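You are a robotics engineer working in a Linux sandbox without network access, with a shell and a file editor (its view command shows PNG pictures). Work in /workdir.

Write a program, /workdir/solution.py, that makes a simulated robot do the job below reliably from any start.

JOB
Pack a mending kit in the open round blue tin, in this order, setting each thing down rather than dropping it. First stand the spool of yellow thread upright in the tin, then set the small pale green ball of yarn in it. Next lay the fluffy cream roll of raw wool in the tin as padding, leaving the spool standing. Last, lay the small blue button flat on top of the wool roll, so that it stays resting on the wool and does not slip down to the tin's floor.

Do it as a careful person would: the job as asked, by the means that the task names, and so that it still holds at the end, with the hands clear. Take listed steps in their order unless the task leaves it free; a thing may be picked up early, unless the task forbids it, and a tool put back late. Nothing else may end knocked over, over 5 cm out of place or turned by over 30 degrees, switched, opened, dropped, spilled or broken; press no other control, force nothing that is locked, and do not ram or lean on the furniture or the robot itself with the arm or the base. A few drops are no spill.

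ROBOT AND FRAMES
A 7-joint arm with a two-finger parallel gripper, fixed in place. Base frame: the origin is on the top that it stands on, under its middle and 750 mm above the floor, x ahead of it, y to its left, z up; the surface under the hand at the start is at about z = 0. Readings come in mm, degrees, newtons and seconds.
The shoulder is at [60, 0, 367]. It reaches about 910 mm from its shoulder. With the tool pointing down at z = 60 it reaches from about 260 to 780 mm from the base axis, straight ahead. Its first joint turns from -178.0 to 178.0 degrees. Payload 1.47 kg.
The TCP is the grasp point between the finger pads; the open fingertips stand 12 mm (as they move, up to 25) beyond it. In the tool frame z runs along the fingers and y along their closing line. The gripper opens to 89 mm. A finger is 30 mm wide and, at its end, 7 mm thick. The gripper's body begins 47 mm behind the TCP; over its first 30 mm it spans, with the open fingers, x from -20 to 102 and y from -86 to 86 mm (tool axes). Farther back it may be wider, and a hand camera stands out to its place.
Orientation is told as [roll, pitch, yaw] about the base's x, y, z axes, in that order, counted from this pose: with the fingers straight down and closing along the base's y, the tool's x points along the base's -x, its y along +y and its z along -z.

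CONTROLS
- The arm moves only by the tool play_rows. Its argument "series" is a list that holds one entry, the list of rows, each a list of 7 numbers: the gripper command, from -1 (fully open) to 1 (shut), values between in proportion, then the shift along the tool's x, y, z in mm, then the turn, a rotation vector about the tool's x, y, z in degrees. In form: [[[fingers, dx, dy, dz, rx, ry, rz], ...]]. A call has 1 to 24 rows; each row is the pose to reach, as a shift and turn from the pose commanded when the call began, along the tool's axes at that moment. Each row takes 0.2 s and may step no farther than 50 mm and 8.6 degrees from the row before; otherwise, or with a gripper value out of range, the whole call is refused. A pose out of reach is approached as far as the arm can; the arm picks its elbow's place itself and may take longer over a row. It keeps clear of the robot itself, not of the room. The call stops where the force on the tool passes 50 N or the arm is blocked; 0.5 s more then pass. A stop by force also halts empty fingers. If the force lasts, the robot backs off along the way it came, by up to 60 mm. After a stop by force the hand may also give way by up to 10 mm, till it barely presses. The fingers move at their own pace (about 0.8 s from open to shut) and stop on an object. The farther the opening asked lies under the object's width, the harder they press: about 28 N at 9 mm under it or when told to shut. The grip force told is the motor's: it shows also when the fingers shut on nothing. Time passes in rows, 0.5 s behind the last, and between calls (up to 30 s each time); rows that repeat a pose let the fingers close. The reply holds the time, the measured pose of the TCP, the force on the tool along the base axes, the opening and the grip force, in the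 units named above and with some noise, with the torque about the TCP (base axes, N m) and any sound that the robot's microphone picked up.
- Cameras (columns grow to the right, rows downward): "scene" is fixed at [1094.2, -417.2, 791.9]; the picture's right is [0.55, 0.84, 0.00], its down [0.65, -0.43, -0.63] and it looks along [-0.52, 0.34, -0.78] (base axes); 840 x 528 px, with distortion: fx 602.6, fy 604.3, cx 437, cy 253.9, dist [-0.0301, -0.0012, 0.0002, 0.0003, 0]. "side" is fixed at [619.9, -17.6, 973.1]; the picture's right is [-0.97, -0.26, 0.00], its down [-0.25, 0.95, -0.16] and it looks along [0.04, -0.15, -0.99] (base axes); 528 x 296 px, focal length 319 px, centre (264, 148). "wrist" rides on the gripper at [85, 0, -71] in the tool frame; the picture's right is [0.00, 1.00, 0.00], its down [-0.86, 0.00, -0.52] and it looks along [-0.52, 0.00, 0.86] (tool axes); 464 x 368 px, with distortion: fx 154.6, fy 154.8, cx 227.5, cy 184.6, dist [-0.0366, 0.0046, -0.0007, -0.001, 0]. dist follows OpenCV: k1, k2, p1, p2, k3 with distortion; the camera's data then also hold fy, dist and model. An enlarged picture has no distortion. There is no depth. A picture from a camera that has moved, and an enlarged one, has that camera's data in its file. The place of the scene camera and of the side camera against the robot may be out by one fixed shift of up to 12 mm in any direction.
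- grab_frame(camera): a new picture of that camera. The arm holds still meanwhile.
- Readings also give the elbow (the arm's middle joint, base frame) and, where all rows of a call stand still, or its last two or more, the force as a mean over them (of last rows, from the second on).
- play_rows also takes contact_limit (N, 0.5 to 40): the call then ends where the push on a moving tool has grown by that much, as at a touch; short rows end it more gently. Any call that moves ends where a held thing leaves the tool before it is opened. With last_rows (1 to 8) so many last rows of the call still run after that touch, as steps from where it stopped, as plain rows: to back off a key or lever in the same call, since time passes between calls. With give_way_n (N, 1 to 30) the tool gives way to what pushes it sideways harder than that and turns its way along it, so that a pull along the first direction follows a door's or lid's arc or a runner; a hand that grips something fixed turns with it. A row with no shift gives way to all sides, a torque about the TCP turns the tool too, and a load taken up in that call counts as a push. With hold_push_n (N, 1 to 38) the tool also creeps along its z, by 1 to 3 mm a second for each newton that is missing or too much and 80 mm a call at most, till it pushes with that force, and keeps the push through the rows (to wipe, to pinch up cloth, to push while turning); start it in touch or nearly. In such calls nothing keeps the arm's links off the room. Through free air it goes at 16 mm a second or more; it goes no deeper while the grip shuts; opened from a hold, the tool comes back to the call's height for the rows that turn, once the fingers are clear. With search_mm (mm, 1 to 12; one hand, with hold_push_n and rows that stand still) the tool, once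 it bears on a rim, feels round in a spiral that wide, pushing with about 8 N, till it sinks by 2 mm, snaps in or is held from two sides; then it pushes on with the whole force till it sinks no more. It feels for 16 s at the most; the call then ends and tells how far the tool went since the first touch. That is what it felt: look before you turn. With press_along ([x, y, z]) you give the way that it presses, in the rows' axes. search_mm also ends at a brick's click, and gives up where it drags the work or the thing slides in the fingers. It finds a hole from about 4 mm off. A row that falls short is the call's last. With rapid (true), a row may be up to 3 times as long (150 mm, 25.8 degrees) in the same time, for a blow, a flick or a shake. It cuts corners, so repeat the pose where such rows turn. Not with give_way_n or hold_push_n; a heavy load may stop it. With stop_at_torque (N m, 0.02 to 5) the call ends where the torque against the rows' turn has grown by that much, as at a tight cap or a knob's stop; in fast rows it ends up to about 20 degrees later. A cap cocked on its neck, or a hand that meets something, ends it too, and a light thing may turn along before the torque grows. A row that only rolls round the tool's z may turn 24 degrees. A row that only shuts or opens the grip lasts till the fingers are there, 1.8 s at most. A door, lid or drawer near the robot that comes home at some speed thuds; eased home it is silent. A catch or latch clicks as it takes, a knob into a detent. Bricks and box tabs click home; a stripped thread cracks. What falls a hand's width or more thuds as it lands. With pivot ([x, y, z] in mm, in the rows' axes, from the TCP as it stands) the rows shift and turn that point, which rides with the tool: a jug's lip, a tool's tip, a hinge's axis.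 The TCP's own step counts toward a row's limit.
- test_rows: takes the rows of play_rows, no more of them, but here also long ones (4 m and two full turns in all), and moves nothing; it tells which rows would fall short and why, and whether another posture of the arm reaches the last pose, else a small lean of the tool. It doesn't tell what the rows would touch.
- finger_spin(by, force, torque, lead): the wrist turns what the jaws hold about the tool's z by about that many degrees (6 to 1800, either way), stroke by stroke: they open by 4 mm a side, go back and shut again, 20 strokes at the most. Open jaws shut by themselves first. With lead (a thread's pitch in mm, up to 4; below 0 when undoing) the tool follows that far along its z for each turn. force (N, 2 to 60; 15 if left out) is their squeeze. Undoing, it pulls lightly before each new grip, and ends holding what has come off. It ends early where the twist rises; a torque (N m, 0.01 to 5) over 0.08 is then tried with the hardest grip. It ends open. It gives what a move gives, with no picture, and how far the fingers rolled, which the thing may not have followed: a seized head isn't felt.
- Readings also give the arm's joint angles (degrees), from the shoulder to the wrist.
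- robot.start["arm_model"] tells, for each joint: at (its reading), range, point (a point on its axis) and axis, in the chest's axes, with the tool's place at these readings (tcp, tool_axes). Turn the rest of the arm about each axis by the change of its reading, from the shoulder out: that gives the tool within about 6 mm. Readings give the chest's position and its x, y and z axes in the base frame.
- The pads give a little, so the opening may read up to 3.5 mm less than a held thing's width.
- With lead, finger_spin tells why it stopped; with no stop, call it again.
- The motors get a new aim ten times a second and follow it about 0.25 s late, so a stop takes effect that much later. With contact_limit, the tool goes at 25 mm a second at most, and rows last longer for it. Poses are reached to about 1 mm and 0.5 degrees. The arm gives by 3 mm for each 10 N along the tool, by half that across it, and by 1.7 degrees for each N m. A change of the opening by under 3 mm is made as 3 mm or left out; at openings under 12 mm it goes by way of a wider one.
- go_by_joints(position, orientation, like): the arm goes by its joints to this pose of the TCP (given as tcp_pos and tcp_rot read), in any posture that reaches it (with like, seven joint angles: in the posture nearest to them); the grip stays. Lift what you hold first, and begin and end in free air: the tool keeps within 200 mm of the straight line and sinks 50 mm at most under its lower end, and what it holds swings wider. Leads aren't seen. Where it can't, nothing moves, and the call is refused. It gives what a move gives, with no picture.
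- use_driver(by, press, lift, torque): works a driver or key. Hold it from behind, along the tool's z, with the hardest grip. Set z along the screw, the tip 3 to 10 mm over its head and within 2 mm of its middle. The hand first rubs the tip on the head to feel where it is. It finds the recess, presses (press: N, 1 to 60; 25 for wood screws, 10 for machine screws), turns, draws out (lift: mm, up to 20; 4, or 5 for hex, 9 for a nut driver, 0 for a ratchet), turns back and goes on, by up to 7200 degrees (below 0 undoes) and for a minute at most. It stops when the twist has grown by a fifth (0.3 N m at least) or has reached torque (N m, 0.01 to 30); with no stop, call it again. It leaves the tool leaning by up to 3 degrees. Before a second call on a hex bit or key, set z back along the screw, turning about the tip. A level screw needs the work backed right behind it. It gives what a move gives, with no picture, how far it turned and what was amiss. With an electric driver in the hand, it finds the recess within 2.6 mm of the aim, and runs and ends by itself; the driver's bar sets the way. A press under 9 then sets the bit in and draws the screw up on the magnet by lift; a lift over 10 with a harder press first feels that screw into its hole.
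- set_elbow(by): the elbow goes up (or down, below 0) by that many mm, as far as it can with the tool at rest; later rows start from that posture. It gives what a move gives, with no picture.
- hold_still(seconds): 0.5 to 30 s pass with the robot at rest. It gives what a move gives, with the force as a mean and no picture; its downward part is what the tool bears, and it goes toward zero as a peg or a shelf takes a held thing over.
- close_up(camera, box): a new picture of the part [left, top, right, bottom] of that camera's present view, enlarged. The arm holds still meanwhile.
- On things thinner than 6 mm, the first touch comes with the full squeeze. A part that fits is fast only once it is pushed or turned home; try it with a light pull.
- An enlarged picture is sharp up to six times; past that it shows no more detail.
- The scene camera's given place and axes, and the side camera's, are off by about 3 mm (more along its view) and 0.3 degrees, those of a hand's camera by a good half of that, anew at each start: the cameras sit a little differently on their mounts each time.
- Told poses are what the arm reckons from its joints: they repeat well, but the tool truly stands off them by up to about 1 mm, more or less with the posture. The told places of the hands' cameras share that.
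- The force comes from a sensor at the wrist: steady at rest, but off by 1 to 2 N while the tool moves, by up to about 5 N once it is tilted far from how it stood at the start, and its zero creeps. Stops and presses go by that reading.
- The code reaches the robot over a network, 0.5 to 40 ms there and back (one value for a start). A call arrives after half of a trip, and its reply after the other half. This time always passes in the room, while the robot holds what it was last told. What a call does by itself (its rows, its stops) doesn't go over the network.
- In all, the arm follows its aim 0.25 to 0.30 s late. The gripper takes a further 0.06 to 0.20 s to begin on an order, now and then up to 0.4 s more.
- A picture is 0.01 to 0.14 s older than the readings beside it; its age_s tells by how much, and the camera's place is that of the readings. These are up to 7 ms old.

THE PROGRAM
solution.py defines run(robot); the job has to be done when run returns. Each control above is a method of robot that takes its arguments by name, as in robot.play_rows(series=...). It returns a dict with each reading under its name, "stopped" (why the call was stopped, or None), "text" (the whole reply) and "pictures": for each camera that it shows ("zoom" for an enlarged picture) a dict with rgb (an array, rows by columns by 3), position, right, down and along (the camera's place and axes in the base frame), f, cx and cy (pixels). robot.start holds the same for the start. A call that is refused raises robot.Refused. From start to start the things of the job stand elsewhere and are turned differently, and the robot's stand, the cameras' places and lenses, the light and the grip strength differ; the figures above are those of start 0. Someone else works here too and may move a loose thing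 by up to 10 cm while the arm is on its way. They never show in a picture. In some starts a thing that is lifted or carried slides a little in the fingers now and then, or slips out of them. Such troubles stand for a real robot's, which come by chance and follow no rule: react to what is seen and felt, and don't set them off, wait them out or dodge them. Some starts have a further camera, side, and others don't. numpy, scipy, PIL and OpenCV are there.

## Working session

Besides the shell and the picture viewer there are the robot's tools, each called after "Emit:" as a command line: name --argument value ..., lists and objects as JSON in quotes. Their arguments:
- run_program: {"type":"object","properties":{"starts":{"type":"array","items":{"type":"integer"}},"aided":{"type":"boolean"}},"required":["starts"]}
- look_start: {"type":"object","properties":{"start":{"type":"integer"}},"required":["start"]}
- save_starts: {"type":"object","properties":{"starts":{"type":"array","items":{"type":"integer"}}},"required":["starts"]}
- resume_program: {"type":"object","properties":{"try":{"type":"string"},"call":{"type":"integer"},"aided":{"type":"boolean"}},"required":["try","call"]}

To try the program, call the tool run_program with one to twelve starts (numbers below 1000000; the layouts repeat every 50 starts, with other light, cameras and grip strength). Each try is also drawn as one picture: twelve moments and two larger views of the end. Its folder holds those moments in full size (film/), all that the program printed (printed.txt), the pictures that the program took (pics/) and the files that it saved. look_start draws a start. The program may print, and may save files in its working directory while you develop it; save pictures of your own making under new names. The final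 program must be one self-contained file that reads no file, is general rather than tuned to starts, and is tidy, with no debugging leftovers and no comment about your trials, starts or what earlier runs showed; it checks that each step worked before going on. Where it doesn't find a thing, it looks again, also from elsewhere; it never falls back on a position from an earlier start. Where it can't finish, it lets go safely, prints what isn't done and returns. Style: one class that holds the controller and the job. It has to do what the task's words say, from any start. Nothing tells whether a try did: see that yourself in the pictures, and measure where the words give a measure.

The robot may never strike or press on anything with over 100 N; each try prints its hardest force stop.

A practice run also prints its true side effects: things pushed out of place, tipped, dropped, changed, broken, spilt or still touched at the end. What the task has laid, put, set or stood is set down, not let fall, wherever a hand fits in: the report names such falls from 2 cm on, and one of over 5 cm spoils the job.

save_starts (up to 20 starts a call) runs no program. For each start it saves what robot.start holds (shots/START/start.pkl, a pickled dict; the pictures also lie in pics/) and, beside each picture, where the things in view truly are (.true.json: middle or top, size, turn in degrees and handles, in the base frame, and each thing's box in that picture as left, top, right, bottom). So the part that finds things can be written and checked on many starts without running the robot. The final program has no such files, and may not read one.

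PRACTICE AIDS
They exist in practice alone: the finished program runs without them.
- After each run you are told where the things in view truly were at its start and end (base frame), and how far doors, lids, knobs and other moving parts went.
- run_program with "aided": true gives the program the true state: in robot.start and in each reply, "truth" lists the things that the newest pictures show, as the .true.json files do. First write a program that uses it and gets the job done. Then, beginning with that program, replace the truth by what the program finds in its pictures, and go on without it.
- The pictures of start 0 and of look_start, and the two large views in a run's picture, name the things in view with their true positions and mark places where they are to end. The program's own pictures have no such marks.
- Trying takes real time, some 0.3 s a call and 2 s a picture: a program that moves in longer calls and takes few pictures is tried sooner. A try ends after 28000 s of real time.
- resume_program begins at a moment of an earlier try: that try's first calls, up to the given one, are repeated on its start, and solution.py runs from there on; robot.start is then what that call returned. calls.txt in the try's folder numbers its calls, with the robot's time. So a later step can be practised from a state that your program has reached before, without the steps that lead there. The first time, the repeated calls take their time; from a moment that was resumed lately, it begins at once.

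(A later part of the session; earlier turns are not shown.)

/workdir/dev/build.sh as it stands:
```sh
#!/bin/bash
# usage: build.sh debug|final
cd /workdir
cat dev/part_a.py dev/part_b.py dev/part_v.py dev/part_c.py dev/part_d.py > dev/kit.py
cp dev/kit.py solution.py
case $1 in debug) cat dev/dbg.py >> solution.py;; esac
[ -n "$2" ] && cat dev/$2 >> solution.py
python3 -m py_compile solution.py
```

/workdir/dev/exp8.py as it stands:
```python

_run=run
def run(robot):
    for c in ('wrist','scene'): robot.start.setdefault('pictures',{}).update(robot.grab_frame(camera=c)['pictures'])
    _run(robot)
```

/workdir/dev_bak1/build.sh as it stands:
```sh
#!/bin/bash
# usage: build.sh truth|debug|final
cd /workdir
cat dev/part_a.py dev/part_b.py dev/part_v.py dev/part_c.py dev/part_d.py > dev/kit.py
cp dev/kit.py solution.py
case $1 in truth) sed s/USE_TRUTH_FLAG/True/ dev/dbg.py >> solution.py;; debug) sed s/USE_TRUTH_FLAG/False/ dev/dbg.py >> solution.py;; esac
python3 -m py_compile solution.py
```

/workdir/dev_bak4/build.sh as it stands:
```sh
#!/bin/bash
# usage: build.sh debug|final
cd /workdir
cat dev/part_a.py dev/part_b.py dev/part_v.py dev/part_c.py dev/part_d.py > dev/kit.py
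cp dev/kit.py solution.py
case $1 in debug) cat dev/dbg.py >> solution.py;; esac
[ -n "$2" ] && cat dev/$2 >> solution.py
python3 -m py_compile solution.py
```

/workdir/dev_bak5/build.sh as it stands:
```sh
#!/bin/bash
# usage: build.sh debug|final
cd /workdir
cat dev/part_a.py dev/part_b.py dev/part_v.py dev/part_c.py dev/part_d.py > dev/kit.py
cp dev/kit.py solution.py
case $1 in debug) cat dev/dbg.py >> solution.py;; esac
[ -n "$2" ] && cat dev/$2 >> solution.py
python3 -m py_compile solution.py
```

Emit:
run_program --starts '[167]' --aided true

```text
start 167: the program ran to its end; ended at 363 s after 209 calls; force stops 0; side effects: none; picture: runs/044_start167/film.png
truly, at the start (base frame, mm): thread spool middle [705.0, 476.0, 22.0], turned 100.0 degrees; bobbin tin middle [470.0, 430.0, 43.0], turned 0.0 degrees; small green yarn ball middle [322.0, 649.0, 14.0]; roll of raw wool middle [726.0, 380.0, 11.0], turned -169.0 degrees; button middle [674.0, 238.0, 2.0], turned 10.0 degrees; warp thread middle [128.0, 425.0, 23.0]; warp thread middle [123.0, 426.0, 23.0]; warp thread middle [117.0, 428.0, 23.0]; warp thread middle [113.0, 429.0, 23.0]; warp thread middle [107.0, 430.0, 23.0]; warp thread middle [102.0, 432.0, 23.0]; warp thread middle [96.0, 433.0, 23.0]; warp thread middle [92.0, 434.0, 23.0]; warp thread middle [86.0, 436.0, 23.0]; warp thread middle [81.0, 437.0, 23.0]; warp thread middle [75.0, 435.0, 23.0]
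truly, at the end (base frame, mm): thread spool middle [423.0, 467.0, 26.0], turned -173.0 degrees; bobbin tin middle [470.0, 430.0, 43.0], turned 0.0 degrees; small green yarn ball middle [502.0, 397.0, 18.0]; roll of raw wool middle [494.0, 456.0, 15.0], turned -133.0 degrees; button middle [499.0, 460.0, 27.0], turned 35.0 degrees; sanding block middle [370.0, 290.0, 15.0], turned 4.0 degrees; wide shed stick middle [435.0, 195.0, 4.0], turned 0.0 degrees; waxing sponge middle [520.0, 290.0, 14.0]; warp thread middle [128.0, 425.0, 23.0]; warp thread middle [123.0, 426.0, 23.0]; warp thread middle [117.0, 428.0, 23.0]; warp thread middle [113.0, 429.0, 23.0]; warp thread middle [107.0, 430.0, 23.0]; warp thread middle [102.0, 432.0, 23.0]; warp thread middle [96.0, 433.0, 23.0]; white skein middle [368.0, 597.0, 19.0]
truly, parts that move: licker-in roller turns from 0 (shut) to 360 (open) degrees: 0 at the start, 0 to 0 on the way, 0 at the end; drum carder crank turns from 0 (shut) to 360 (open) degrees: 0 at the start, 0 to 0 on the way, 0 at the end
```

```bash
cd /workdir; cut -c1-190 runs/044_start167/log.txt | head -50
```

```text
0.0   tin pic None 450 [465.3 421.4   0. ] err [-4.7 -8.6]
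0.0   tin pic None 450 [470.4 430.    0. ] err [ 0.4 -0. ]
7.2   tin pic 0 260 [469.  429.9   0. ] err [-1.  -0.1]
12.0   tin pic 1 20 [468.6 428.5   0. ] err [-1.4 -1.5]
33.5   tin pic 2 20 [470.8 429.1   0. ] err [ 0.8 -0.9]
33.5   lens error [-1.1 -0.4]
33.5   spot spool pic 0 400 [700.6 473.9   0. ] 0 sure n 3 err [-4.4 -2.1] cpu 0.9
39.6   spot spool pic 3 130 [703.9 474.3   0. ] 0 sure n 3 err [-1.1 -1.7] cpu 0.1
39.6   spot spool pic 4 15 [703.7 473.8   0. ] 0 sure n 1 err [-1.3 -2.2] cpu 0.0
49.0 way spool yaw-out -24 lean 28 gap 44 cost 1.7 total 2.7 least 15.1 spare 12 [698.7 472.7  42.8] lift 14 back 70 cpu 2.1 [3928, 1961]
63.1 MOVED spool [705.0, 476.0, 22.0] [654.0, 476.0, 22.0] 0 tcp [685.2, 469.5, 82.2]
63.1   spot spool pic 12 10 NONE true [654. 476.   0.] cpu 0.0
63.1 PICK spool False gap 44.5 ([654.0, 476.0, 22.0], 98.0, 0)
68.7   spot spool pic 13 130 [639.4 532.8   0. ] 0  n 3 err [-14.6  56.8] cpu 0.1
68.7   spot spool pic 14 15 [639.3 532.4   0. ] 0  n 1 err [-14.7  56.4] cpu 0.0
68.7   spot spool pic 15 15 [638.9 432.7   0. ] 0  n 1 err [-15.1 -43.3] cpu 0.0
68.7   spot spool pic 16 15 [653.2 474.6   0. ] 0 sure n 1 err [-0.8 -1.4] cpu 0.0
70.5   spot spool pic 17 130 [652.7 474.8   0. ] 0 sure n 3 err [-1.3 -1.2] cpu 0.1
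70.5   spot spool pic 18 15 [652.8 474.3   0. ] 0 sure n 1 err [-1.2 -1.7] cpu 0.1
79.2 way spool yaw-out 8 lean 12 gap 44 cost 0.3 total 0.4 least 9.9 spare 9 [651.1 472.5  44.6] lift 40 back 0 cpu 2.0 [4587, 1567]
92.5   spot spool pic 26 10 [653.5 476.1   0. ] 0  n 1 err [-0.5  0.1] cpu 0.0
100.3 PICK spool True gap 27.7 ([654.0, 476.0, 34.0], 98.0, 1)
100.3 way spool yaw-out 85 lean 12 gap 38 cost 0.4 total 0.4 least 9.2 spare 130 [426.1 463.6  48.6] lift 40 back 0 cpu 1.5 [4587, 1567]
109.5   tin pic 27 110 [467.7 429.4   0. ] err [-2.3 -0.6]
119.7 touch 0.2
123.0 PUT spool True [424.3 465.2   4. ] ([423.0, 467.0, 26.0], -173.0, 0)
131.5   tin pic 28 130 [469.3 429.6   0. ] err [-0.7 -0.4]
131.5   spot spool pic 29 14 [421.9 466.1   4. ] 0 sure n 1 err [-1.1 -0.9] cpu 0.1
131.5 INSPECT ['spool']
131.5   spot ball pic 0 400 [322.8 650.6   0. ] 108 sure n 1 err [0.8 1.6] cpu 3.7
145.3   spot ball pic 30 130 [322.3 649.2   0. ] 2 sure n 1 err [0.3 0.2] cpu 0.7
145.3   spot ball pic 31 15 [322.5 648.9   0. ] 2 sure n 1 err [ 0.5 -0.1] cpu 0.1
155.0 way ball yaw-out -112 lean 0 gap 52 cost 0.6 total 4.6 least 4.1 spare 17 [322.5 648.9  27.9] lift 40 back 0 cpu 4.7 [6429, 54]
174.5   spot ball pic 39 10 [322.8 649.3   0. ] -5 sure n 1 err [0.8 0.3] cpu 0.2
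182.3 PICK ball True gap 25.4 ([323.0, 648.0, 24.0], None, None)
182.3 way ball yaw-out -86 lean 0 gap 47 cost 4.8 total 5.8 least 6.5 spare 123 [501.5 397.2  31.9] lift 40 back 0 cpu 5.0 [6429, 54]
194.5   tin pic 40 110 [471.8 427.8   0. ] err [ 1.8 -2.2]
204.5 touch 0.5
207.8 PUT ball True [501.5 397.2   4. ] ([502.0, 397.0, 18.0], None, None)
216.3   tin pic 41 130 [469.5 428.6   0. ] err [-0.5 -1.4]
216.3   spot spool pic 42 14 [422.3 465.    4. ] 0 sure n 1 err [-0.7 -2. ] cpu 0.0
216.3   spot ball pic 42 14 [501.3 396.3   4. ] 5 sure n 1 err [-0.7 -0.7] cpu 0.1
216.3 INSPECT ['spool', 'ball']
216.3   spot wool pic 0 400 [728.8 380.6   0. ] 11 sure n 3 err [2.8 0.6] cpu 6.3
225.4   spot wool pic 43 130 [727.8 380.4   0. ] 9 sure n 1 err [1.8 0.4] cpu 1.2
225.4   spot wool pic 44 15 [727.4 379.9   0. ] 12 sure n 1 err [ 1.4 -0.1] cpu 0.5
236.2 way wool yaw-out -18 lean 30 gap 59 cost 2.1 total 2.8 least 14.0 spare 39 [731.1 380.7  30.3] lift 40 back 37 cpu 1.6 [3465, 2326]
251.0   spot wool pic 52 10 [725.2 379.3   0. ] 11 sure n 1 err [-0.8 -0.7] cpu 0.5
258.9 PICK wool True gap 38.6 ([726.0, 380.0, 22.0], -168.0, 2)
258.9 way wool yaw-out 0 lean 30 gap 49 cost 2.2 total 5.2 least 5.5 spare 177 [497.9 457.8  34.3] lift 40 back 0 cpu 13.1 [3465, 2326]
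```

```bash
cd /workdir/dev; tail -5 ../runs/043_start167/calls.txt; ./build.sh debug exp8.py
```

```text
63 93.3 s close_up
64 94.9 s play_rows
65 94.9 s close_up
66 96.4 s play_rows
67 96.4 s close_up
```

Emit:
resume_program --try "043_start167" --call 66 --aided true

```text
start 167: the program ran to its end; ended at 435 s after 206 calls; force stops 0; side effects: none; picture: runs/045_start167/film.png
truly, at the start (base frame, mm): thread spool middle [705.0, 476.0, 22.0], turned 100.0 degrees; bobbin tin middle [470.0, 430.0, 43.0], turned 0.0 degrees; small green yarn ball middle [322.0, 649.0, 14.0]; roll of raw wool middle [726.0, 380.0, 11.0], turned -169.0 degrees; button middle [674.0, 238.0, 2.0], turned 10.0 degrees; warp thread middle [128.0, 425.0, 23.0]; warp thread middle [123.0, 426.0, 23.0]; warp thread middle [117.0, 428.0, 23.0]; warp thread middle [113.0, 429.0, 23.0]; warp thread middle [107.0, 430.0, 23.0]; warp thread middle [102.0, 432.0, 23.0]; warp thread middle [96.0, 433.0, 23.0]; warp thread middle [92.0, 434.0, 23.0]; warp thread middle [86.0, 436.0, 23.0]; warp thread middle [81.0, 437.0, 23.0]; warp thread middle [75.0, 435.0, 23.0]
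truly, at the end (base frame, mm): thread spool middle [759.0, 543.0, 22.0], turned 100.0 degrees; bobbin tin middle [470.0, 430.0, 43.0], turned 0.0 degrees; small green yarn ball middle [322.0, 649.0, 14.0]; roll of raw wool middle [726.0, 380.0, 11.0], turned -169.0 degrees; button middle [674.0, 238.0, 2.0], turned 10.0 degrees; thread spool middle [640.0, 435.0, 22.0], turned 0.0 degrees; thread spool middle [640.0, 535.0, 22.0], turned 80.0 degrees; drum carder crank middle [883.0, 440.0, 106.0], turned to 0.0 degrees (shut 0.0, open 360.0); licker-in roller middle [878.0, 336.0, 79.0], turned to 0.0 degrees (shut 0.0, open 360.0); grey and orange skein middle [584.0, 649.0, 17.0]; thick straw skein middle [494.0, 633.0, 27.0]; waxing sponge middle [520.0, 290.0, 14.0]; small red skein middle [463.0, 639.0, 8.0]; pale green skein middle [460.0, 687.0, 16.0]; blue needle dish middle [880.0, 690.0, 13.0], turned 0.0 degrees; white skein middle [368.0, 597.0, 19.0]
truly, parts that move: licker-in roller turns from 0 (shut) to 360 (open) degrees: 0 at the start, 0 to 0 on the way, 0 at the end; drum carder crank turns from 0 (shut) to 360 (open) degrees: 0 at the start, 0 to 0 on the way, 0 at the end
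Stopped: too many tries with the spool
Not done: stand the yellow spool in the tin
Not done: set the green yarn ball in the tin
Not done: lay the wool roll in the tin
Not done: lay the blue button on the wool
```

```bash
cd /workdir; cut -c1-190 runs/045_start167/log.txt | head -50; grep -E "draw_in" runs/045_start167/joints.txt
```

```text
96.4   tin pic None 450 [465.6 421.4   0. ] err [-4.4 -8.6]
99.7   tin pic 0 260 [468.8 430.2   0. ] err [-1.2  0.2]
104.5   tin pic 1 20 [468.6 428.6   0. ] err [-1.4 -1.4]
113.3   tin pic 2 20 [470.8 429.2   0. ] err [ 0.8 -0.8]
113.3   lens error [-1.1 -0.4]
113.3   spot spool pic 0 400 [753.1 541.7   0. ] 0 sure n 3 err [-4.9 -2.3] cpu 0.9
119.3   spot spool pic 3 130 [756.4 541.7   0. ] 0 sure n 2 err [-1.6 -2.3] cpu 0.1
119.3   spot spool pic 4 15 [756.4 541.2   0. ] 0 sure n 1 err [-1.6 -2.8] cpu 0.0
128.1 NO WAY
128.1 way spool yaw-out -5 lean 51 gap 38 cost 69.4 total 82.3 least 2.7 spare 1 [725.5 521.3  44. ] lift 14 back 70 cpu 0.3 [3866, 1799]
141.4   spot spool pic 12 10 [756.1 541.    0. ] 0 sure n 1 err [-1.9 -3. ] cpu 0.0
157.7 PICK spool False gap 37.8 ([758.0, 543.0, 22.0], 99.0, 0)
164.2   spot spool pic 13 130 [756.7 541.4   0. ] 0 sure n 2 err [-1.3 -1.6] cpu 0.2
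164.2   spot spool pic 14 15 [756.7 541.    0. ] 0 sure n 1 err [-1.3 -2. ] cpu 0.0
173.3 NO WAY
173.3 way spool yaw-out -5 lean 51 gap 38 cost 69.4 total 82.5 least 2.6 spare 1 [725.8 521.   44. ] lift 14 back 70 cpu 0.4 [4308, 1767]
203.5 PICK spool False gap 37.8 ([758.0, 543.0, 22.0], 99.0, 0)
209.8   spot spool pic 22 130 [756.9 541.4   0. ] 0 sure n 2 err [-1.1 -1.6] cpu 0.1
209.8   spot spool pic 23 15 [756.9 541.    0. ] 0 sure n 1 err [-1.1 -2. ] cpu 0.0
218.7 NO WAY
218.7 way spool yaw-out 0 lean 51 gap 38 cost 69.4 total 91.6 least 0.3 spare 1 [727.9 518.5  44. ] lift 14 back 70 cpu 0.5 [4238, 1829]
249.2 PICK spool False gap 37.8 ([759.0, 543.0, 22.0], 100.0, 0)
255.3   spot spool pic 31 130 [757.5 541.2   0. ] 0 sure n 2 err [-1.5 -1.8] cpu 0.2
255.3   spot spool pic 32 15 [757.4 540.7   0. ] 0 sure n 1 err [-1.6 -2.3] cpu 0.1
264.4 NO WAY
264.4 way spool yaw-out -5 lean 51 gap 38 cost 86.4 total 98.9 least 2.6 spare 2 [725.6 520.2  44. ] lift 14 back 70 cpu 0.5 [3879, 1794]
295.2 PICK spool False gap 37.8 ([759.0, 543.0, 22.0], 100.0, 0)
301.7   spot spool pic 40 130 [757.6 541.2   0. ] 0 sure n 2 err [-1.4 -1.8] cpu 0.2
301.7   spot spool pic 41 15 [757.5 540.8   0. ] 0 sure n 1 err [-1.5 -2.2] cpu 0.0
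310.7 NO WAY
310.7 way spool yaw-out -5 lean 51 gap 38 cost 86.4 total 99.0 least 2.6 spare 2 [725.7 520.3  44. ] lift 14 back 70 cpu 0.5 [4228, 1729]
340.8 PICK spool False gap 37.8 ([759.0, 543.0, 22.0], 100.0, 0)
347.1   spot spool pic 49 130 [757.5 540.8   0. ] 0 sure n 2 err [-1.5 -2.2] cpu 0.1
347.1   spot spool pic 50 15 [757.5 540.4   0. ] 0 sure n 1 err [-1.5 -2.6] cpu 0.0
355.8 NO WAY
355.8 way spool yaw-out 0 lean 51 gap 38 cost 69.4 total 91.6 least 0.3 spare 1 [728.4 517.8  44. ] lift 14 back 70 cpu 0.3 [3895, 1730]
386.1 PICK spool False gap 37.8 ([759.0, 543.0, 22.0], 100.0, 0)
392.3   spot spool pic 58 130 [757.5 540.9   0. ] 0 sure n 2 err [-1.5 -2.1] cpu 0.2
392.3   spot spool pic 59 15 [757.4 540.4   0. ] 0 sure n 1 err [-1.6 -2.6] cpu 0.0
401.0 NO WAY
401.0 way spool yaw-out 0 lean 51 gap 38 cost 69.4 total 92.3 least 0.3 spare 1 [728.3 517.9  44. ] lift 14 back 70 cpu 0.4 [3617, 1543]
430.9 PICK spool False gap 37.8 ([759.0, 543.0, 22.0], 100.0, 0)
151.1 [42, 96, -13, 31, 4, 2, 13] [726, 522, 44] move/follow/draw_in
152.4 [42, 96, -13, 31, 4, 2, 13] [726, 522, 44] draw_in/pick/pick
156.2 [44, 86, -12, 52, 4, -7, 12] [709, 510, 45] move/draw_in/pick
157.7 [44, 86, -12, 52, 4, -7, 12] [709, 510, 45] draw_in/pick/pick
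196.7 [42, 96, -13, 32, 1, 2, 15] [726, 521, 44] move/follow/draw_in
198.2 [42, 96, -13, 32, 1, 2, 15] [726, 521, 44] draw_in/pick/pick
202.0 [44, 86, -12, 52, 2, -7, 14] [709, 511, 45] move/draw_in/pick
203.5 [44, 86, -12, 52, 2, -7, 14] [709, 511, 45] draw_in/pick/pick
242.4 [38, 96, 0, 31, -2, 2, 2] [728, 519, 44] move/follow/draw_in
244.0 [38, 96, 0, 31, -2, 2, 2] [728, 519, 44] draw_in/pick/pick
247.7 [37, 85, 0, 52, -3, -8, 2] [712, 506, 44] move/draw_in/pick
249.2 [37, 85, 0, 52, -3, -8, 2] [712, 506, 44] draw_in/pick/pick
288.4 [42, 95, -13, 34, -1, 1, 17] [726, 520, 43] move/follow/draw_in
289.9 [42, 95, -13, 34, -1, 1, 17] [726, 520, 43] draw_in/pick/pick
293.7 [44, 85, -13, 53, -1, -8, 17] [708, 509, 45] move/draw_in/pick
295.2 [44, 85, -13, 53, -1, -8, 17] [708, 509, 45] draw_in/pick/pick
333.9 [41, 95, -10, 33, -5, 1, 18] [726, 520, 43] move/follow/draw_in
335.5 [41, 95, -10, 33, -5, 1, 18] [726, 520, 43] draw_in/pick/pick
339.2 [44, 85, -13, 53, -4, -8, 20] [708, 509, 45] move/draw_in/pick
340.8 [44, 85, -13, 53, -4, -8, 20] [708, 510, 45] draw_in/pick/pick
379.2 [37, 96, 2, 31, -7, 2, 5] [728, 518, 44] move/follow/draw_in
380.8 [37, 96, 2, 31, -7, 2, 4] [728, 518, 44] draw_in/pick/pick
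384.5 [37, 85, -1, 52, -7, -8, 7] [712, 506, 44] move/draw_in/pick
386.1 [37, 85, -1, 52, -7, -8, 7] [712, 506, 44] draw_in/pick/pick
424.0 [37, 95, 2, 32, -8, 2, 6] [728, 518, 44] move/follow/draw_in
425.7 [36, 96, 3, 31, -8, 2, 5] [728, 518, 44] draw_in/pick/pick
429.4 [37, 85, -1, 52, -8, -8, 8] [712, 506, 44] move/draw_in/pick
430.9 [37, 85, 0, 52, -8, -8, 8] [712, 506, 44] draw_in/pick/pick
```

```bash
cd /workdir; cp dev_bak5/part_*.py dev/; dev/build.sh final; wc -l solution.py; awk 'length>120' solution.py | wc -l; grep -n -i -E "debug|truth|pickle|open\(|print\(|start [0-9]|trial|run [0-9]" solution.py; grep -n "#" solution.py | grep -v -- "-----"; python3 -m pyflakes solution.py 2>&1 | head; tail -8 solution.py
```

```text
901 solution.py
0
891:            print("Stopped:", trouble)
897:                print("Not done:", step)
18:# The robot: the tool's axes with the fingers down, the lens in those axes, and the arm's measures.
24:# The height of the TCP between places, and the heights of the lens for looking down.
27:# The tin; the things' length, width and height, and the finger gaps at which each one is held.
31:# The gap asked for on the button: a full squeeze on its thin rim could shoot it out of the fingers.
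35:# Seeing them: the score of a sure match, and the height of the outline that is matched.
38:# Taking them: the hand's tilts, and for each thing the least one that keeps the camera off the table.
41:# Where each thing best lies, from the tin's middle: away from the robot, and to its left.
592:            # A tilted hand only fits into the tin if little of the roll sticks out ahead of it.
607:                # The nearer the pads' corners are to the spool's top, the farther the hand reaches.
626:                # The wool needs a lane through the middle, which the spool and the ball have to leave free.
682:        if name != "spool":  # a spool's thread only shows from the side
771:            point = point * LEVEL + (touch - 0.6) * UP  # the fingertips rest lightly on the table
python3.13: No module named pyflakes
        self.rise()
        for name, step in STEPS.items():
            if name not in self.packed:
                print("Not done:", step)


def run(robot):
    MendingKit(robot).run()
```

Emit:
run_program --starts '[40,41,42,43,44,45,46,47,48,49]'

```text
start 40: the program ran to its end; ended at 335 s after 192 calls; force stops 0; side effects: none; picture: runs/046_start40/film.png
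truly, at the start (base frame, mm): thread spool middle [690.0, 472.0, 22.0], turned 113.0 degrees; bobbin tin middle [470.0, 430.0, 43.0], turned 0.0 degrees; small green yarn ball middle [322.0, 649.0, 14.0]; roll of raw wool middle [706.0, 170.0, 11.0], turned -175.0 degrees; button middle [641.0, 305.0, 2.0], turned -165.0 degrees; warp thread middle [128.0, 425.0, 23.0]; warp thread middle [123.0, 426.0, 23.0]; warp thread middle [117.0, 428.0, 23.0]; warp thread middle [113.0, 429.0, 23.0]; warp thread middle [107.0, 430.0, 23.0]; warp thread middle [102.0, 432.0, 23.0]; warp thread middle [96.0, 433.0, 23.0]; warp thread middle [92.0, 434.0, 23.0]; warp thread middle [86.0, 436.0, 23.0]; warp thread middle [81.0, 437.0, 23.0]; warp thread middle [75.0, 435.0, 23.0]
truly, at the end (base frame, mm): thread spool middle [425.0, 465.0, 26.0], turned -131.0 degrees; bobbin tin middle [470.0, 430.0, 43.0], turned 0.0 degrees; small green yarn ball middle [505.0, 397.0, 18.0]; roll of raw wool middle [495.0, 454.0, 15.0], turned -133.0 degrees; button middle [501.0, 458.0, 27.0], turned -147.0 degrees; sanding block middle [370.0, 290.0, 15.0], turned 4.0 degrees; wide shed stick middle [435.0, 195.0, 4.0], turned 0.0 degrees; waxing sponge middle [520.0, 290.0, 14.0]; warp thread middle [128.0, 425.0, 23.0]; warp thread middle [123.0, 426.0, 23.0]; warp thread middle [117.0, 428.0, 23.0]; warp thread middle [113.0, 429.0, 23.0]; warp thread middle [107.0, 430.0, 23.0]; warp thread middle [102.0, 432.0, 23.0]; warp thread middle [96.0, 433.0, 23.0]; white skein middle [368.0, 597.0, 19.0]
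truly, parts that move: licker-in roller turns from 0 (shut) to 360 (open) degrees: 0 at the start, 0 to 0 on the way, 0 at the end; drum carder crank turns from 0 (shut) to 360 (open) degrees: 0 at the start, 0 to 0 on the way, 0 at the end

start 41: the program ran to its end; ended at 330 s after 182 calls; force stops 0; side effects: none; picture: runs/046_start41/film.png
truly, at the start (base frame, mm): thread spool middle [680.0, 489.0, 22.0], turned -105.0 degrees; bobbin tin middle [470.0, 430.0, 43.0], turned 0.0 degrees; small green yarn ball middle [322.0, 649.0, 14.0]; roll of raw wool middle [709.0, 308.0, 11.0], turned -21.0 degrees; button middle [629.0, 199.0, 2.0], turned 79.0 degrees; warp thread middle [128.0, 425.0, 23.0]; warp thread middle [123.0, 426.0, 23.0]; warp thread middle [117.0, 428.0, 23.0]; warp thread middle [113.0, 429.0, 23.0]; warp thread middle [107.0, 430.0, 23.0]; warp thread middle [102.0, 432.0, 23.0]; warp thread middle [96.0, 433.0, 23.0]; warp thread middle [92.0, 434.0, 23.0]; warp thread middle [86.0, 436.0, 23.0]; warp thread middle [81.0, 437.0, 23.0]; warp thread middle [75.0, 435.0, 23.0]
truly, at the end (base frame, mm): thread spool middle [426.0, 466.0, 26.0], turned 8.0 degrees; bobbin tin middle [470.0, 430.0, 43.0], turned 0.0 degrees; small green yarn ball middle [504.0, 398.0, 18.0]; roll of raw wool middle [497.0, 456.0, 15.0], turned 47.0 degrees; button middle [497.0, 456.0, 27.0], turned 107.0 degrees; sanding block middle [370.0, 290.0, 15.0], turned 4.0 degrees; wide shed stick middle [435.0, 195.0, 4.0], turned 0.0 degrees; waxing sponge middle [520.0, 290.0, 14.0]; warp thread middle [128.0, 425.0, 23.0]; warp thread middle [123.0, 426.0, 23.0]; warp thread middle [117.0, 428.0, 23.0]; warp thread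 middle [113.0, 429.0, 23.0]; warp thread middle [107.0, 430.0, 23.0]; warp thread middle [102.0, 432.0, 23.0]; white skein middle [368.0, 597.0, 19.0]; warp thread middle [96.0, 433.0, 23.0]
truly, parts that move: licker-in roller turns from 0 (shut) to 360 (open) degrees: 0 at the start, 0 to 0 on the way, 0 at the end; drum carder crank turns from 0 (shut) to 360 (open) degrees: 0 at the start, 0 to 0 on the way, 0 at the end

start 42: the program ran to its end; ended at 315 s after 178 calls; force stops 0; side effects: none; picture: runs/046_start42/film.png
truly, at the start (base frame, mm): thread spool middle [668.0, 485.0, 22.0], turned 40.0 degrees; bobbin tin middle [470.0, 430.0, 43.0], turned 0.0 degrees; small green yarn ball middle [322.0, 649.0, 14.0]; roll of raw wool middle [675.0, 347.0, 11.0], turned -135.0 degrees; button middle [716.0, 269.0, 2.0], turned -140.0 degrees; warp thread middle [128.0, 425.0, 23.0]; warp thread middle [123.0, 426.0, 23.0]; warp thread middle [117.0, 428.0, 23.0]; warp thread middle [113.0, 429.0, 23.0]; warp thread middle [107.0, 430.0, 23.0]; warp thread middle [102.0, 432.0, 23.0]; warp thread middle [96.0, 433.0, 23.0]; warp thread middle [92.0, 434.0, 23.0]; warp thread middle [86.0, 436.0, 23.0]; warp thread middle [81.0, 437.0, 23.0]; warp thread middle [75.0, 435.0, 23.0]
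truly, at the end (base frame, mm): thread spool middle [424.0, 468.0, 26.0], turned 139.0 degrees; bobbin tin middle [470.0, 430.0, 43.0], turned 0.0 degrees; small green yarn ball middle [502.0, 397.0, 18.0]; roll of raw wool middle [494.0, 454.0, 15.0], turned -133.0 degrees; button middle [500.0, 458.0, 27.0], turned -157.0 degrees; sanding block middle [370.0, 290.0, 15.0], turned 4.0 degrees; wide shed stick middle [435.0, 195.0, 4.0], turned 0.0 degrees; waxing sponge middle [520.0, 290.0, 14.0]; warp thread middle [128.0, 425.0, 23.0]; warp thread middle [123.0, 426.0, 23.0]; warp thread middle [117.0, 428.0, 23.0]; warp thread middle [113.0, 429.0, 23.0]; warp thread middle [107.0, 430.0, 23.0]; warp thread middle [102.0, 432.0, 23.0]; warp thread middle [96.0, 433.0, 23.0]; white skein middle [368.0, 597.0, 19.0]
truly, parts that move: licker-in roller turns from 0 (shut) to 360 (open) degrees: 0 at the start, 0 to 0 on the way, 0 at the end; drum carder crank turns from 0 (shut) to 360 (open) degrees: 0 at the start, 0 to 0 on the way, 0 at the end

start 43: the program ran to its end; ended at 333 s after 188 calls; force stops 0; side effects: none; picture: runs/046_start43/film.png
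truly, at the start (base frame, mm): thread spool middle [743.0, 463.0, 22.0], turned 44.0 degrees; bobbin tin middle [520.0, 430.0, 43.0], turned 0.0 degrees; small green yarn ball middle [372.0, 649.0, 14.0]; roll of raw wool middle [779.0, 344.0, 11.0], turned -165.0 degrees; button middle [752.0, 270.0, 2.0], turned 155.0 degrees; grooved heddle bar middle [62.0, 383.0, 31.0], turned -104.0 degrees; warp thread middle [90.0, 430.0, 23.0]; warp thread middle [96.0, 428.0, 23.0]; warp thread middle [85.0, 431.0, 23.0]; warp thread middle [100.0, 427.0, 23.0]; warp thread middle [80.0, 433.0, 23.0]; warp thread middle [75.0, 434.0, 23.0]; warp thread middle [106.0, 426.0, 23.0]; warp thread middle [69.0, 435.0, 23.0]; warp thread middle [64.0, 435.0, 23.0]; warp thread middle [112.0, 429.0, 23.0]
truly, at the end (base frame, mm): thread spool middle [475.0, 470.0, 26.0], turned 126.0 degrees; bobbin tin middle [520.0, 430.0, 43.0], turned 0.0 degrees; small green yarn ball middle [551.0, 396.0, 18.0]; roll of raw wool middle [547.0, 455.0, 15.0], turned -143.0 degrees; button middle [553.0, 459.0, 27.0], turned 152.0 degrees; sanding block middle [420.0, 290.0, 15.0], turned 4.0 degrees; wide shed stick middle [485.0, 195.0, 4.0], turned 0.0 degrees; waxing sponge middle [570.0, 290.0, 14.0]; warp thread middle [178.0, 425.0, 23.0]; warp thread middle [173.0, 426.0, 23.0]; warp thread middle [167.0, 428.0, 23.0]; warp thread middle [163.0, 429.0, 23.0]; warp thread middle [157.0, 430.0, 23.0]; warp thread middle [152.0, 432.0, 23.0]; warp thread middle [146.0, 433.0, 23.0]; white skein middle [418.0, 597.0, 19.0]
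truly, parts that move: licker-in roller turns from 0 (shut) to 360 (open) degrees: 0 at the start, 0 to 0 on the way, 0 at the end; drum carder crank turns from 0 (shut) to 360 (open) degrees: 0 at the start, 0 to 0 on the way, 0 at the end

start 44: the program ran to its end; ended at 343 s after 189 calls; force stops 0; side effects: none; picture: runs/046_start44/film.png
truly, at the start (base frame, mm): thread spool middle [878.0, -220.0, 22.0], turned 108.0 degrees; bobbin tin middle [672.0, -63.0, 43.0], turned -45.0 degrees; small green yarn ball middle [722.0, 196.0, 14.0]; roll of raw wool middle [756.0, -282.0, 11.0], turned 94.0 degrees; button middle [728.0, -369.0, 2.0], turned 128.0 degrees; wide shed stick middle [481.0, -205.0, 4.0], turned -45.0 degrees; sanding block middle [502.0, -92.0, 15.0], turned -41.0 degrees; waxing sponge middle [608.0, -197.0, 14.0]
truly, at the end (base frame, mm): thread spool middle [662.0, 5.0, 26.0], turned -118.0 degrees; bobbin tin middle [672.0, -63.0, 43.0], turned -45.0 degrees; small green yarn ball middle [659.0, -117.0, 18.0]; roll of raw wool middle [690.0, -65.0, 15.0], turned 168.0 degrees; button middle [694.0, -66.0, 27.0], turned 165.0 degrees; sanding block middle [502.0, -92.0, 15.0], turned -41.0 degrees; wide shed stick middle [481.0, -205.0, 4.0], turned -45.0 degrees; waxing sponge middle [608.0, -197.0, 14.0]; warp thread middle [426.0, 175.0, 23.0]; warp thread middle [424.0, 179.0, 23.0]; warp thread middle [421.0, 184.0, 23.0]; warp thread middle [418.0, 189.0, 23.0]; warp thread middle [415.0, 194.0, 23.0]; warp thread middle [413.0, 198.0, 23.0]; warp thread middle [410.0, 203.0, 23.0]; white skein middle [717.0, 127.0, 19.0]
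truly, parts that move: licker-in roller turns from 0 (shut) to 360 (open) degrees: 0 at the start, 0 to 0 on the way, 0 at the end; drum carder crank turns from 0 (shut) to 360 (open) degrees: 0 at the start, 0 to 0 on the way, 0 at the end

start 45: the program ran to its end; ended at 346 s after 204 calls; force stops 0; side effects: none; picture: runs/046_start45/film.png
truly, at the start (base frame, mm): thread spool middle [703.0, 476.0, 22.0], turned 147.0 degrees; bobbin tin middle [470.0, 430.0, 43.0], turned 0.0 degrees; small green yarn ball middle [322.0, 649.0, 14.0]; roll of raw wool middle [661.0, 309.0, 11.0], turned 37.0 degrees; button middle [661.0, 180.0, 2.0], turned -168.0 degrees; wide shed stick middle [435.0, 195.0, 4.0], turned 0.0 degrees; waxing sponge middle [520.0, 290.0, 14.0]; sanding block middle [370.0, 290.0, 15.0], turned 4.0 degrees
truly, at the end (base frame, mm): thread spool middle [424.0, 467.0, 26.0], turned -89.0 degrees; bobbin tin middle [470.0, 430.0, 43.0], turned 0.0 degrees; small green yarn ball middle [502.0, 395.0, 18.0]; roll of raw wool middle [485.0, 456.0, 15.0], turned 46.0 degrees; button middle [483.0, 455.0, 27.0], turned -123.0 degrees; sanding block middle [370.0, 290.0, 15.0], turned 4.0 degrees; wide shed stick middle [435.0, 195.0, 4.0], turned 0.0 degrees; waxing sponge middle [520.0, 290.0, 14.0]; warp thread middle [128.0, 425.0, 23.0]; warp thread middle [123.0, 426.0, 23.0]; warp thread middle [117.0, 428.0, 23.0]; warp thread middle [113.0, 429.0, 23.0]; warp thread middle [107.0, 430.0, 23.0]; warp thread middle [102.0, 432.0, 23.0]; warp thread middle [96.0, 433.0, 23.0]; white skein middle [368.0, 597.0, 19.0]
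truly, parts that move: licker-in roller turns from 0 (shut) to 360 (open) degrees: 0 at the start, 0 to 0 on the way, 0 at the end; drum carder crank turns from 0 (shut) to 360 (open) degrees: 0 at the start, 0 to 0 on the way, 0 at the end

start 46: the program ran to its end; ended at 387 s after 215 calls; force stops 0; side effects: none; picture: runs/046_start46/film.png
truly, at the start (base frame, mm): thread spool middle [712.0, 478.0, 22.0], turned -164.0 degrees; bobbin tin middle [470.0, 430.0, 43.0], turned 0.0 degrees; small green yarn ball middle [322.0, 649.0, 14.0]; roll of raw wool middle [659.0, 291.0, 11.0], turned 120.0 degrees; button middle [601.0, 459.0, 2.0], turned -91.0 degrees; weaving loom middle [44.0, 506.0, 13.0], turned -104.0 degrees; warp thread middle [25.0, 434.0, 23.0]; warp thread middle [30.0, 433.0, 23.0]; warp thread middle [75.0, 435.0, 23.0]; warp thread middle [35.0, 431.0, 23.0]; warp thread middle [19.0, 435.0, 23.0]; warp thread middle [81.0, 437.0, 23.0]; warp thread middle [40.0, 430.0, 23.0]; warp thread middle [14.0, 435.0, 23.0]; warp thread middle [69.0, 432.0, 23.0]; warp thread middle [46.0, 428.0, 23.0]
truly, at the end (base frame, mm): thread spool middle [426.0, 467.0, 26.0], turned -39.0 degrees; bobbin tin middle [470.0, 430.0, 43.0], turned 0.0 degrees; small green yarn ball middle [503.0, 387.0, 18.0]; roll of raw wool middle [496.0, 444.0, 15.0], turned -134.0 degrees; button middle [499.0, 448.0, 27.0], turned 130.0 degrees; sanding block middle [370.0, 290.0, 15.0], turned 4.0 degrees; wide shed stick middle [435.0, 195.0, 4.0], turned 0.0 degrees; waxing sponge middle [520.0, 290.0, 14.0]; warp thread middle [128.0, 425.0, 23.0]; warp thread middle [123.0, 426.0, 23.0]; warp thread middle [117.0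, 428.0, 23.0]; warp thread middle [113.0, 429.0, 23.0]; warp thread middle [107.0, 430.0, 23.0]; warp thread middle [102.0, 432.0, 23.0]; warp thread middle [96.0, 433.0, 23.0]; white skein middle [368.0, 597.0, 19.0]
truly, parts that move: licker-in roller turns from 0 (shut) to 360 (open) degrees: 0 at the start, 0 to 0 on the way, 0 at the end; drum carder crank turns from 0 (shut) to 360 (open) degrees: 0 at the start, 0 to 0 on the way, 0 at the end

start 47: the program ran to its end; ended at 215 s after 114 calls; force stops 0; side effects: none; picture: runs/046_start47/film.png
truly, at the start (base frame, mm): thread spool middle [429.0, 483.0, 22.0], turned 66.0 degrees; bobbin tin middle [170.0, 430.0, 43.0], turned 0.0 degrees; small green yarn ball middle [22.0, 649.0, 14.0]; roll of raw wool middle [396.0, 168.0, 11.0], turned -112.0 degrees; button middle [317.0, 368.0, 2.0], turned -102.0 degrees; thread spool middle [340.0, 435.0, 22.0], turned 0.0 degrees; waxing sponge middle [220.0, 290.0, 14.0]; thread spool middle [340.0, 535.0, 22.0], turned 80.0 degrees; sanding block middle [70.0, 290.0, 15.0], turned 4.0 degrees; thick straw skein middle [194.0, 633.0, 27.0]; wide shed stick middle [135.0, 195.0, 4.0], turned 0.0 degrees; grey and orange skein middle [284.0, 649.0, 17.0]; white skein middle [68.0, 597.0, 19.0]; small red skein middle [163.0, 639.0, 8.0]; drum carder crank middle [583.0, 440.0, 106.0], turned to 0.0 degrees (shut 0.0, open 360.0); pale green skein middle [160.0, 687.0, 16.0]
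truly, at the end (base frame, mm): thread spool middle [114.0, 439.0, 26.0], turned -49.0 degrees; bobbin tin middle [170.0, 430.0, 43.0], turned 0.0 degrees; small green yarn ball middle [221.0, 409.0, 18.0]; roll of raw wool middle [396.0, 168.0, 11.0], turned -112.0 degrees; button middle [317.0, 368.0, 2.0], turned -102.0 degrees; warp thread middle [-172.0, 425.0, 23.0]; warp thread middle [-177.0, 426.0, 23.0]; warp thread middle [-183.0, 428.0, 23.0]; warp thread middle [-187.0, 429.0, 23.0]; warp thread middle [-193.0, 430.0, 23.0]; warp thread middle [-198.0, 432.0, 23.0]; warp thread middle [-204.0, 433.0, 23.0]; warp thread middle [-208.0, 434.0, 23.0]; warp thread middle [-214.0, 436.0, 23.0]; warp thread middle [-219.0, 437.0, 23.0]; warp thread middle [-225.0, 435.0, 23.0]
truly, parts that move: drum carder crank turns from 0 (shut) to 360 (open) degrees: 0 at the start, 0 to 0 on the way, 0 at the end; licker-in roller turns from 0 (shut) to 360 (open) degrees: 0 at the start, 0 to 0 on the way, 0 at the end
Stopped: the arm was stopped on its way to a viewpoint
Not done: lay the wool roll in the tin
Not done: lay the blue button on the wool

start 48: the program ran to its end; ended at 362 s after 212 calls; force stops 0; side effects: none; picture: runs/046_start48/film.png
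truly, at the start (base frame, mm): thread spool middle [693.0, 451.0, 22.0], turned 127.0 degrees; bobbin tin middle [470.0, 430.0, 43.0], turned 0.0 degrees; small green yarn ball middle [322.0, 649.0, 14.0]; roll of raw wool middle [699.0, 170.0, 11.0], turned -160.0 degrees; button middle [711.0, 283.0, 2.0], turned -51.0 degrees; wide shed stick middle [435.0, 195.0, 4.0], turned 0.0 degrees
truly, at the end (base frame, mm): thread spool middle [426.0, 465.0, 26.0], turned -114.0 degrees; bobbin tin middle [470.0, 430.0, 43.0], turned 0.0 degrees; small green yarn ball middle [504.0, 385.0, 18.0]; roll of raw wool middle [496.0, 441.0, 15.0], turned -134.0 degrees; button middle [498.0, 442.0, 27.0], turned -54.0 degrees; sanding block middle [370.0, 290.0, 15.0], turned 4.0 degrees; wide shed stick middle [435.0, 195.0, 4.0], turned 0.0 degrees; waxing sponge middle [520.0, 290.0, 14.0]; warp thread middle [128.0, 425.0, 23.0]; warp thread middle [123.0, 426.0, 23.0]; warp thread middle [117.0, 428.0, 23.0]; warp thread middle [113.0, 429.0, 23.0]; warp thread middle [107.0, 430.0, 23.0]; warp thread middle [102.0, 432.0, 23.0]; warp thread middle [96.0, 433.0, 23.0]; white skein middle [368.0, 597.0, 19.0]
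truly, parts that move: licker-in roller turns from 0 (shut) to 360 (open) degrees: 0 at the start, 0 to 0 on the way, 0 at the end; drum carder crank turns from 0 (shut) to 360 (open) degrees: 0 at the start, 0 to 0 on the way, 0 at the end

start 49: the program ran to its end; ended at 369 s after 201 calls; force stops 0; side effects: none; picture: runs/046_start49/film.png
truly, at the start (base frame, mm): thread spool middle [716.0, 451.0, 22.0], turned -108.0 degrees; bobbin tin middle [470.0, 430.0, 43.0], turned 0.0 degrees; small green yarn ball middle [322.0, 649.0, 14.0]; roll of raw wool middle [688.0, 340.0, 11.0], turned 85.0 degrees; button middle [662.0, 263.0, 2.0], turned -156.0 degrees; wide shed stick middle [435.0, 195.0, 4.0], turned 0.0 degrees; waxing sponge middle [520.0, 290.0, 14.0]; sanding block middle [370.0, 290.0, 15.0], turned 4.0 degrees
truly, at the end (base frame, mm): thread spool middle [424.0, 467.0, 26.0], turned 37.0 degrees; bobbin tin middle [470.0, 430.0, 43.0], turned 0.0 degrees; small green yarn ball middle [504.0, 396.0, 18.0]; roll of raw wool middle [498.0, 459.0, 15.0], turned 41.0 degrees; button middle [499.0, 459.0, 27.0], turned -140.0 degrees; sanding block middle [370.0, 290.0, 15.0], turned 4.0 degrees; wide shed stick middle [435.0, 195.0, 4.0], turned 0.0 degrees; waxing sponge middle [520.0, 290.0, 14.0]; warp thread middle [128.0, 425.0, 23.0]; warp thread middle [123.0, 426.0, 23.0]; warp thread middle [117.0, 428.0, 23.0]; warp thread middle [113.0, 429.0, 23.0]; warp thread middle [107.0, 430.0, 23.0]; warp thread middle [102.0, 432.0, 23.0]; white skein middle [368.0, 597.0, 19.0]; warp thread middle [96.0, 433.0, 23.0]
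truly, parts that move: licker-in roller turns from 0 (shut) to 360 (open) degrees: 0 at the start, 0 to 0 on the way, 0 at the end; drum carder crank turns from 0 (shut) to 360 (open) degrees: 0 at the start, 0 to 0 on the way, 0 at the end
```

```bash
cd /workdir; rm -rf dev_bak6; mkdir dev_bak6; cp dev/part_*.py dev/dbg.py solution.py dev_bak6/; tail -12 runs/046_start47/calls.txt; dev/build.sh debug
```

```text
103 194.8 s play_rows
104 194.8 s close_up
105 195.8 s close_up
106 198.2 s play_rows
107 198.2 s close_up
108 201.4 s play_rows
109 201.4 s close_up
110 209.4 s play_rows
111 211.1 s play_rows
112 211.1 s close_up
113 213.8 s play_rows
114 214.6 s play_rows
```

View /workdir/runs/046_start47/film.png

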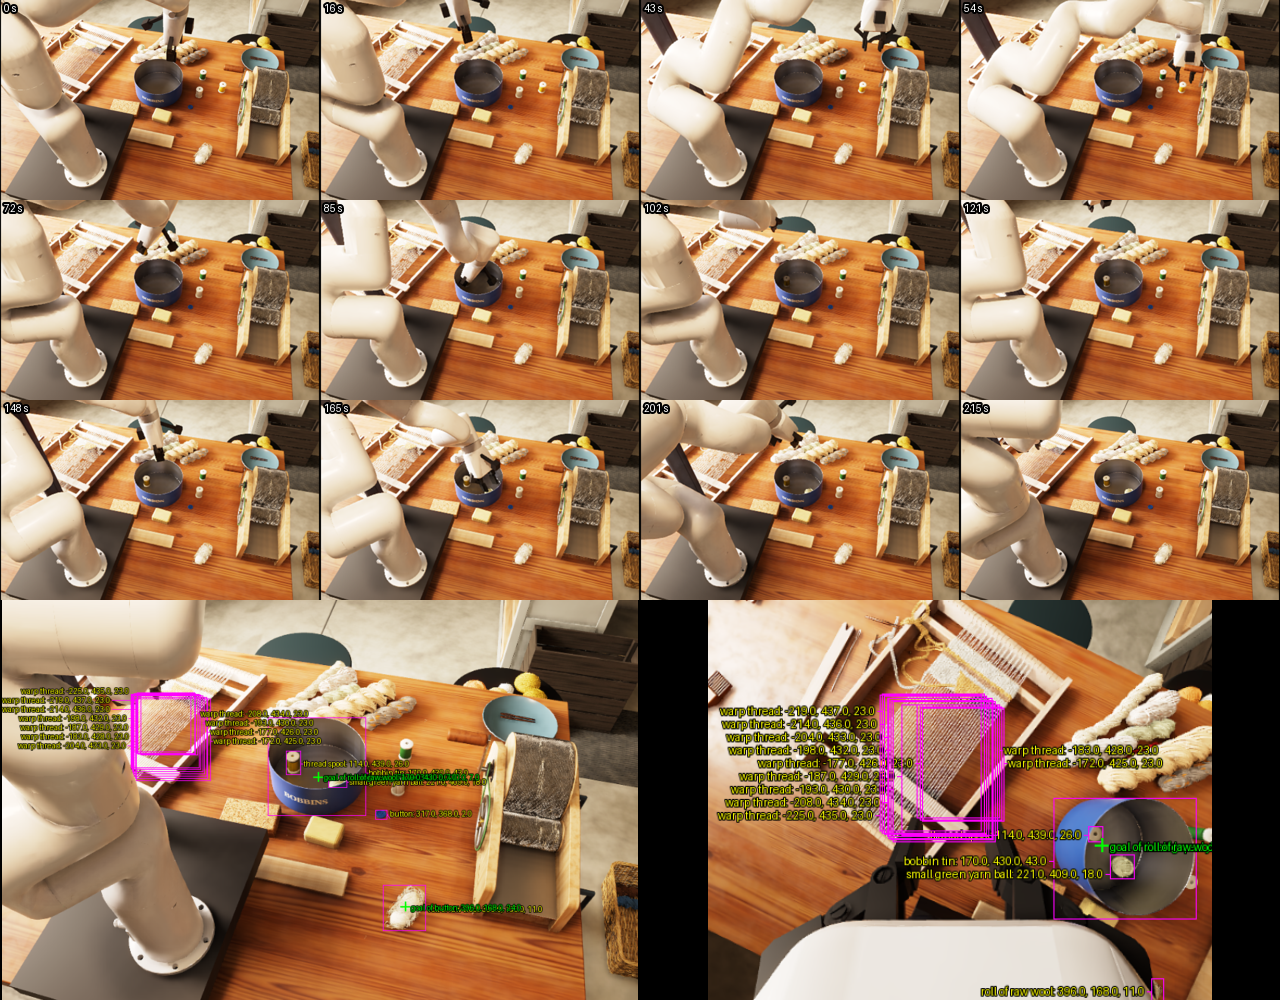

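Emit:
run_program --starts '[47]' --aided true

```text
start 47: the program ran to its end; ended at 279 s after 178 calls; force stops 0; side effects: none; picture: runs/047_start47/film.png
truly, at the start (base frame, mm): thread spool middle [429.0, 483.0, 22.0], turned 66.0 degrees; bobbin tin middle [170.0, 430.0, 43.0], turned 0.0 degrees; small green yarn ball middle [22.0, 649.0, 14.0]; roll of raw wool middle [396.0, 168.0, 11.0], turned -112.0 degrees; button middle [317.0, 368.0, 2.0], turned -102.0 degrees; thread spool middle [340.0, 435.0, 22.0], turned 0.0 degrees; waxing sponge middle [220.0, 290.0, 14.0]; thread spool middle [340.0, 535.0, 22.0], turned 80.0 degrees; sanding block middle [70.0, 290.0, 15.0], turned 4.0 degrees; thick straw skein middle [194.0, 633.0, 27.0]; wide shed stick middle [135.0, 195.0, 4.0], turned 0.0 degrees; grey and orange skein middle [284.0, 649.0, 17.0]; white skein middle [68.0, 597.0, 19.0]; small red skein middle [163.0, 639.0, 8.0]; drum carder crank middle [583.0, 440.0, 106.0], turned to 0.0 degrees (shut 0.0, open 360.0); pale green skein middle [160.0, 687.0, 16.0]
truly, at the end (base frame, mm): thread spool middle [125.0, 453.0, 26.0], turned 159.0 degrees; bobbin tin middle [170.0, 430.0, 43.0], turned 0.0 degrees; small green yarn ball middle [220.0, 409.0, 18.0]; roll of raw wool middle [396.0, 168.0, 11.0], turned -112.0 degrees; button middle [317.0, 368.0, 2.0], turned -102.0 degrees; warp thread middle [-172.0, 425.0, 23.0]; warp thread middle [-177.0, 426.0, 23.0]; warp thread middle [-183.0, 428.0, 23.0]; warp thread middle [-187.0, 429.0, 23.0]; warp thread middle [-193.0, 430.0, 23.0]; warp thread middle [-198.0, 432.0, 23.0]; warp thread middle [-204.0, 433.0, 23.0]; warp thread middle [-208.0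, 434.0, 23.0]; warp thread middle [-214.0, 436.0, 23.0]; warp thread middle [-219.0, 437.0, 23.0]; warp thread middle [-225.0, 435.0, 23.0]
truly, parts that move: drum carder crank turns from 0 (shut) to 360 (open) degrees: 0 at the start, 0 to 0 on the way, 0 at the end; licker-in roller turns from 0 (shut) to 360 (open) degrees: 0 at the start, 0 to 0 on the way, 0 at the end
Stopped: the arm was stopped on its way to a viewpoint
Not done: lay the wool roll in the tin
Not done: lay the blue button on the wool
```

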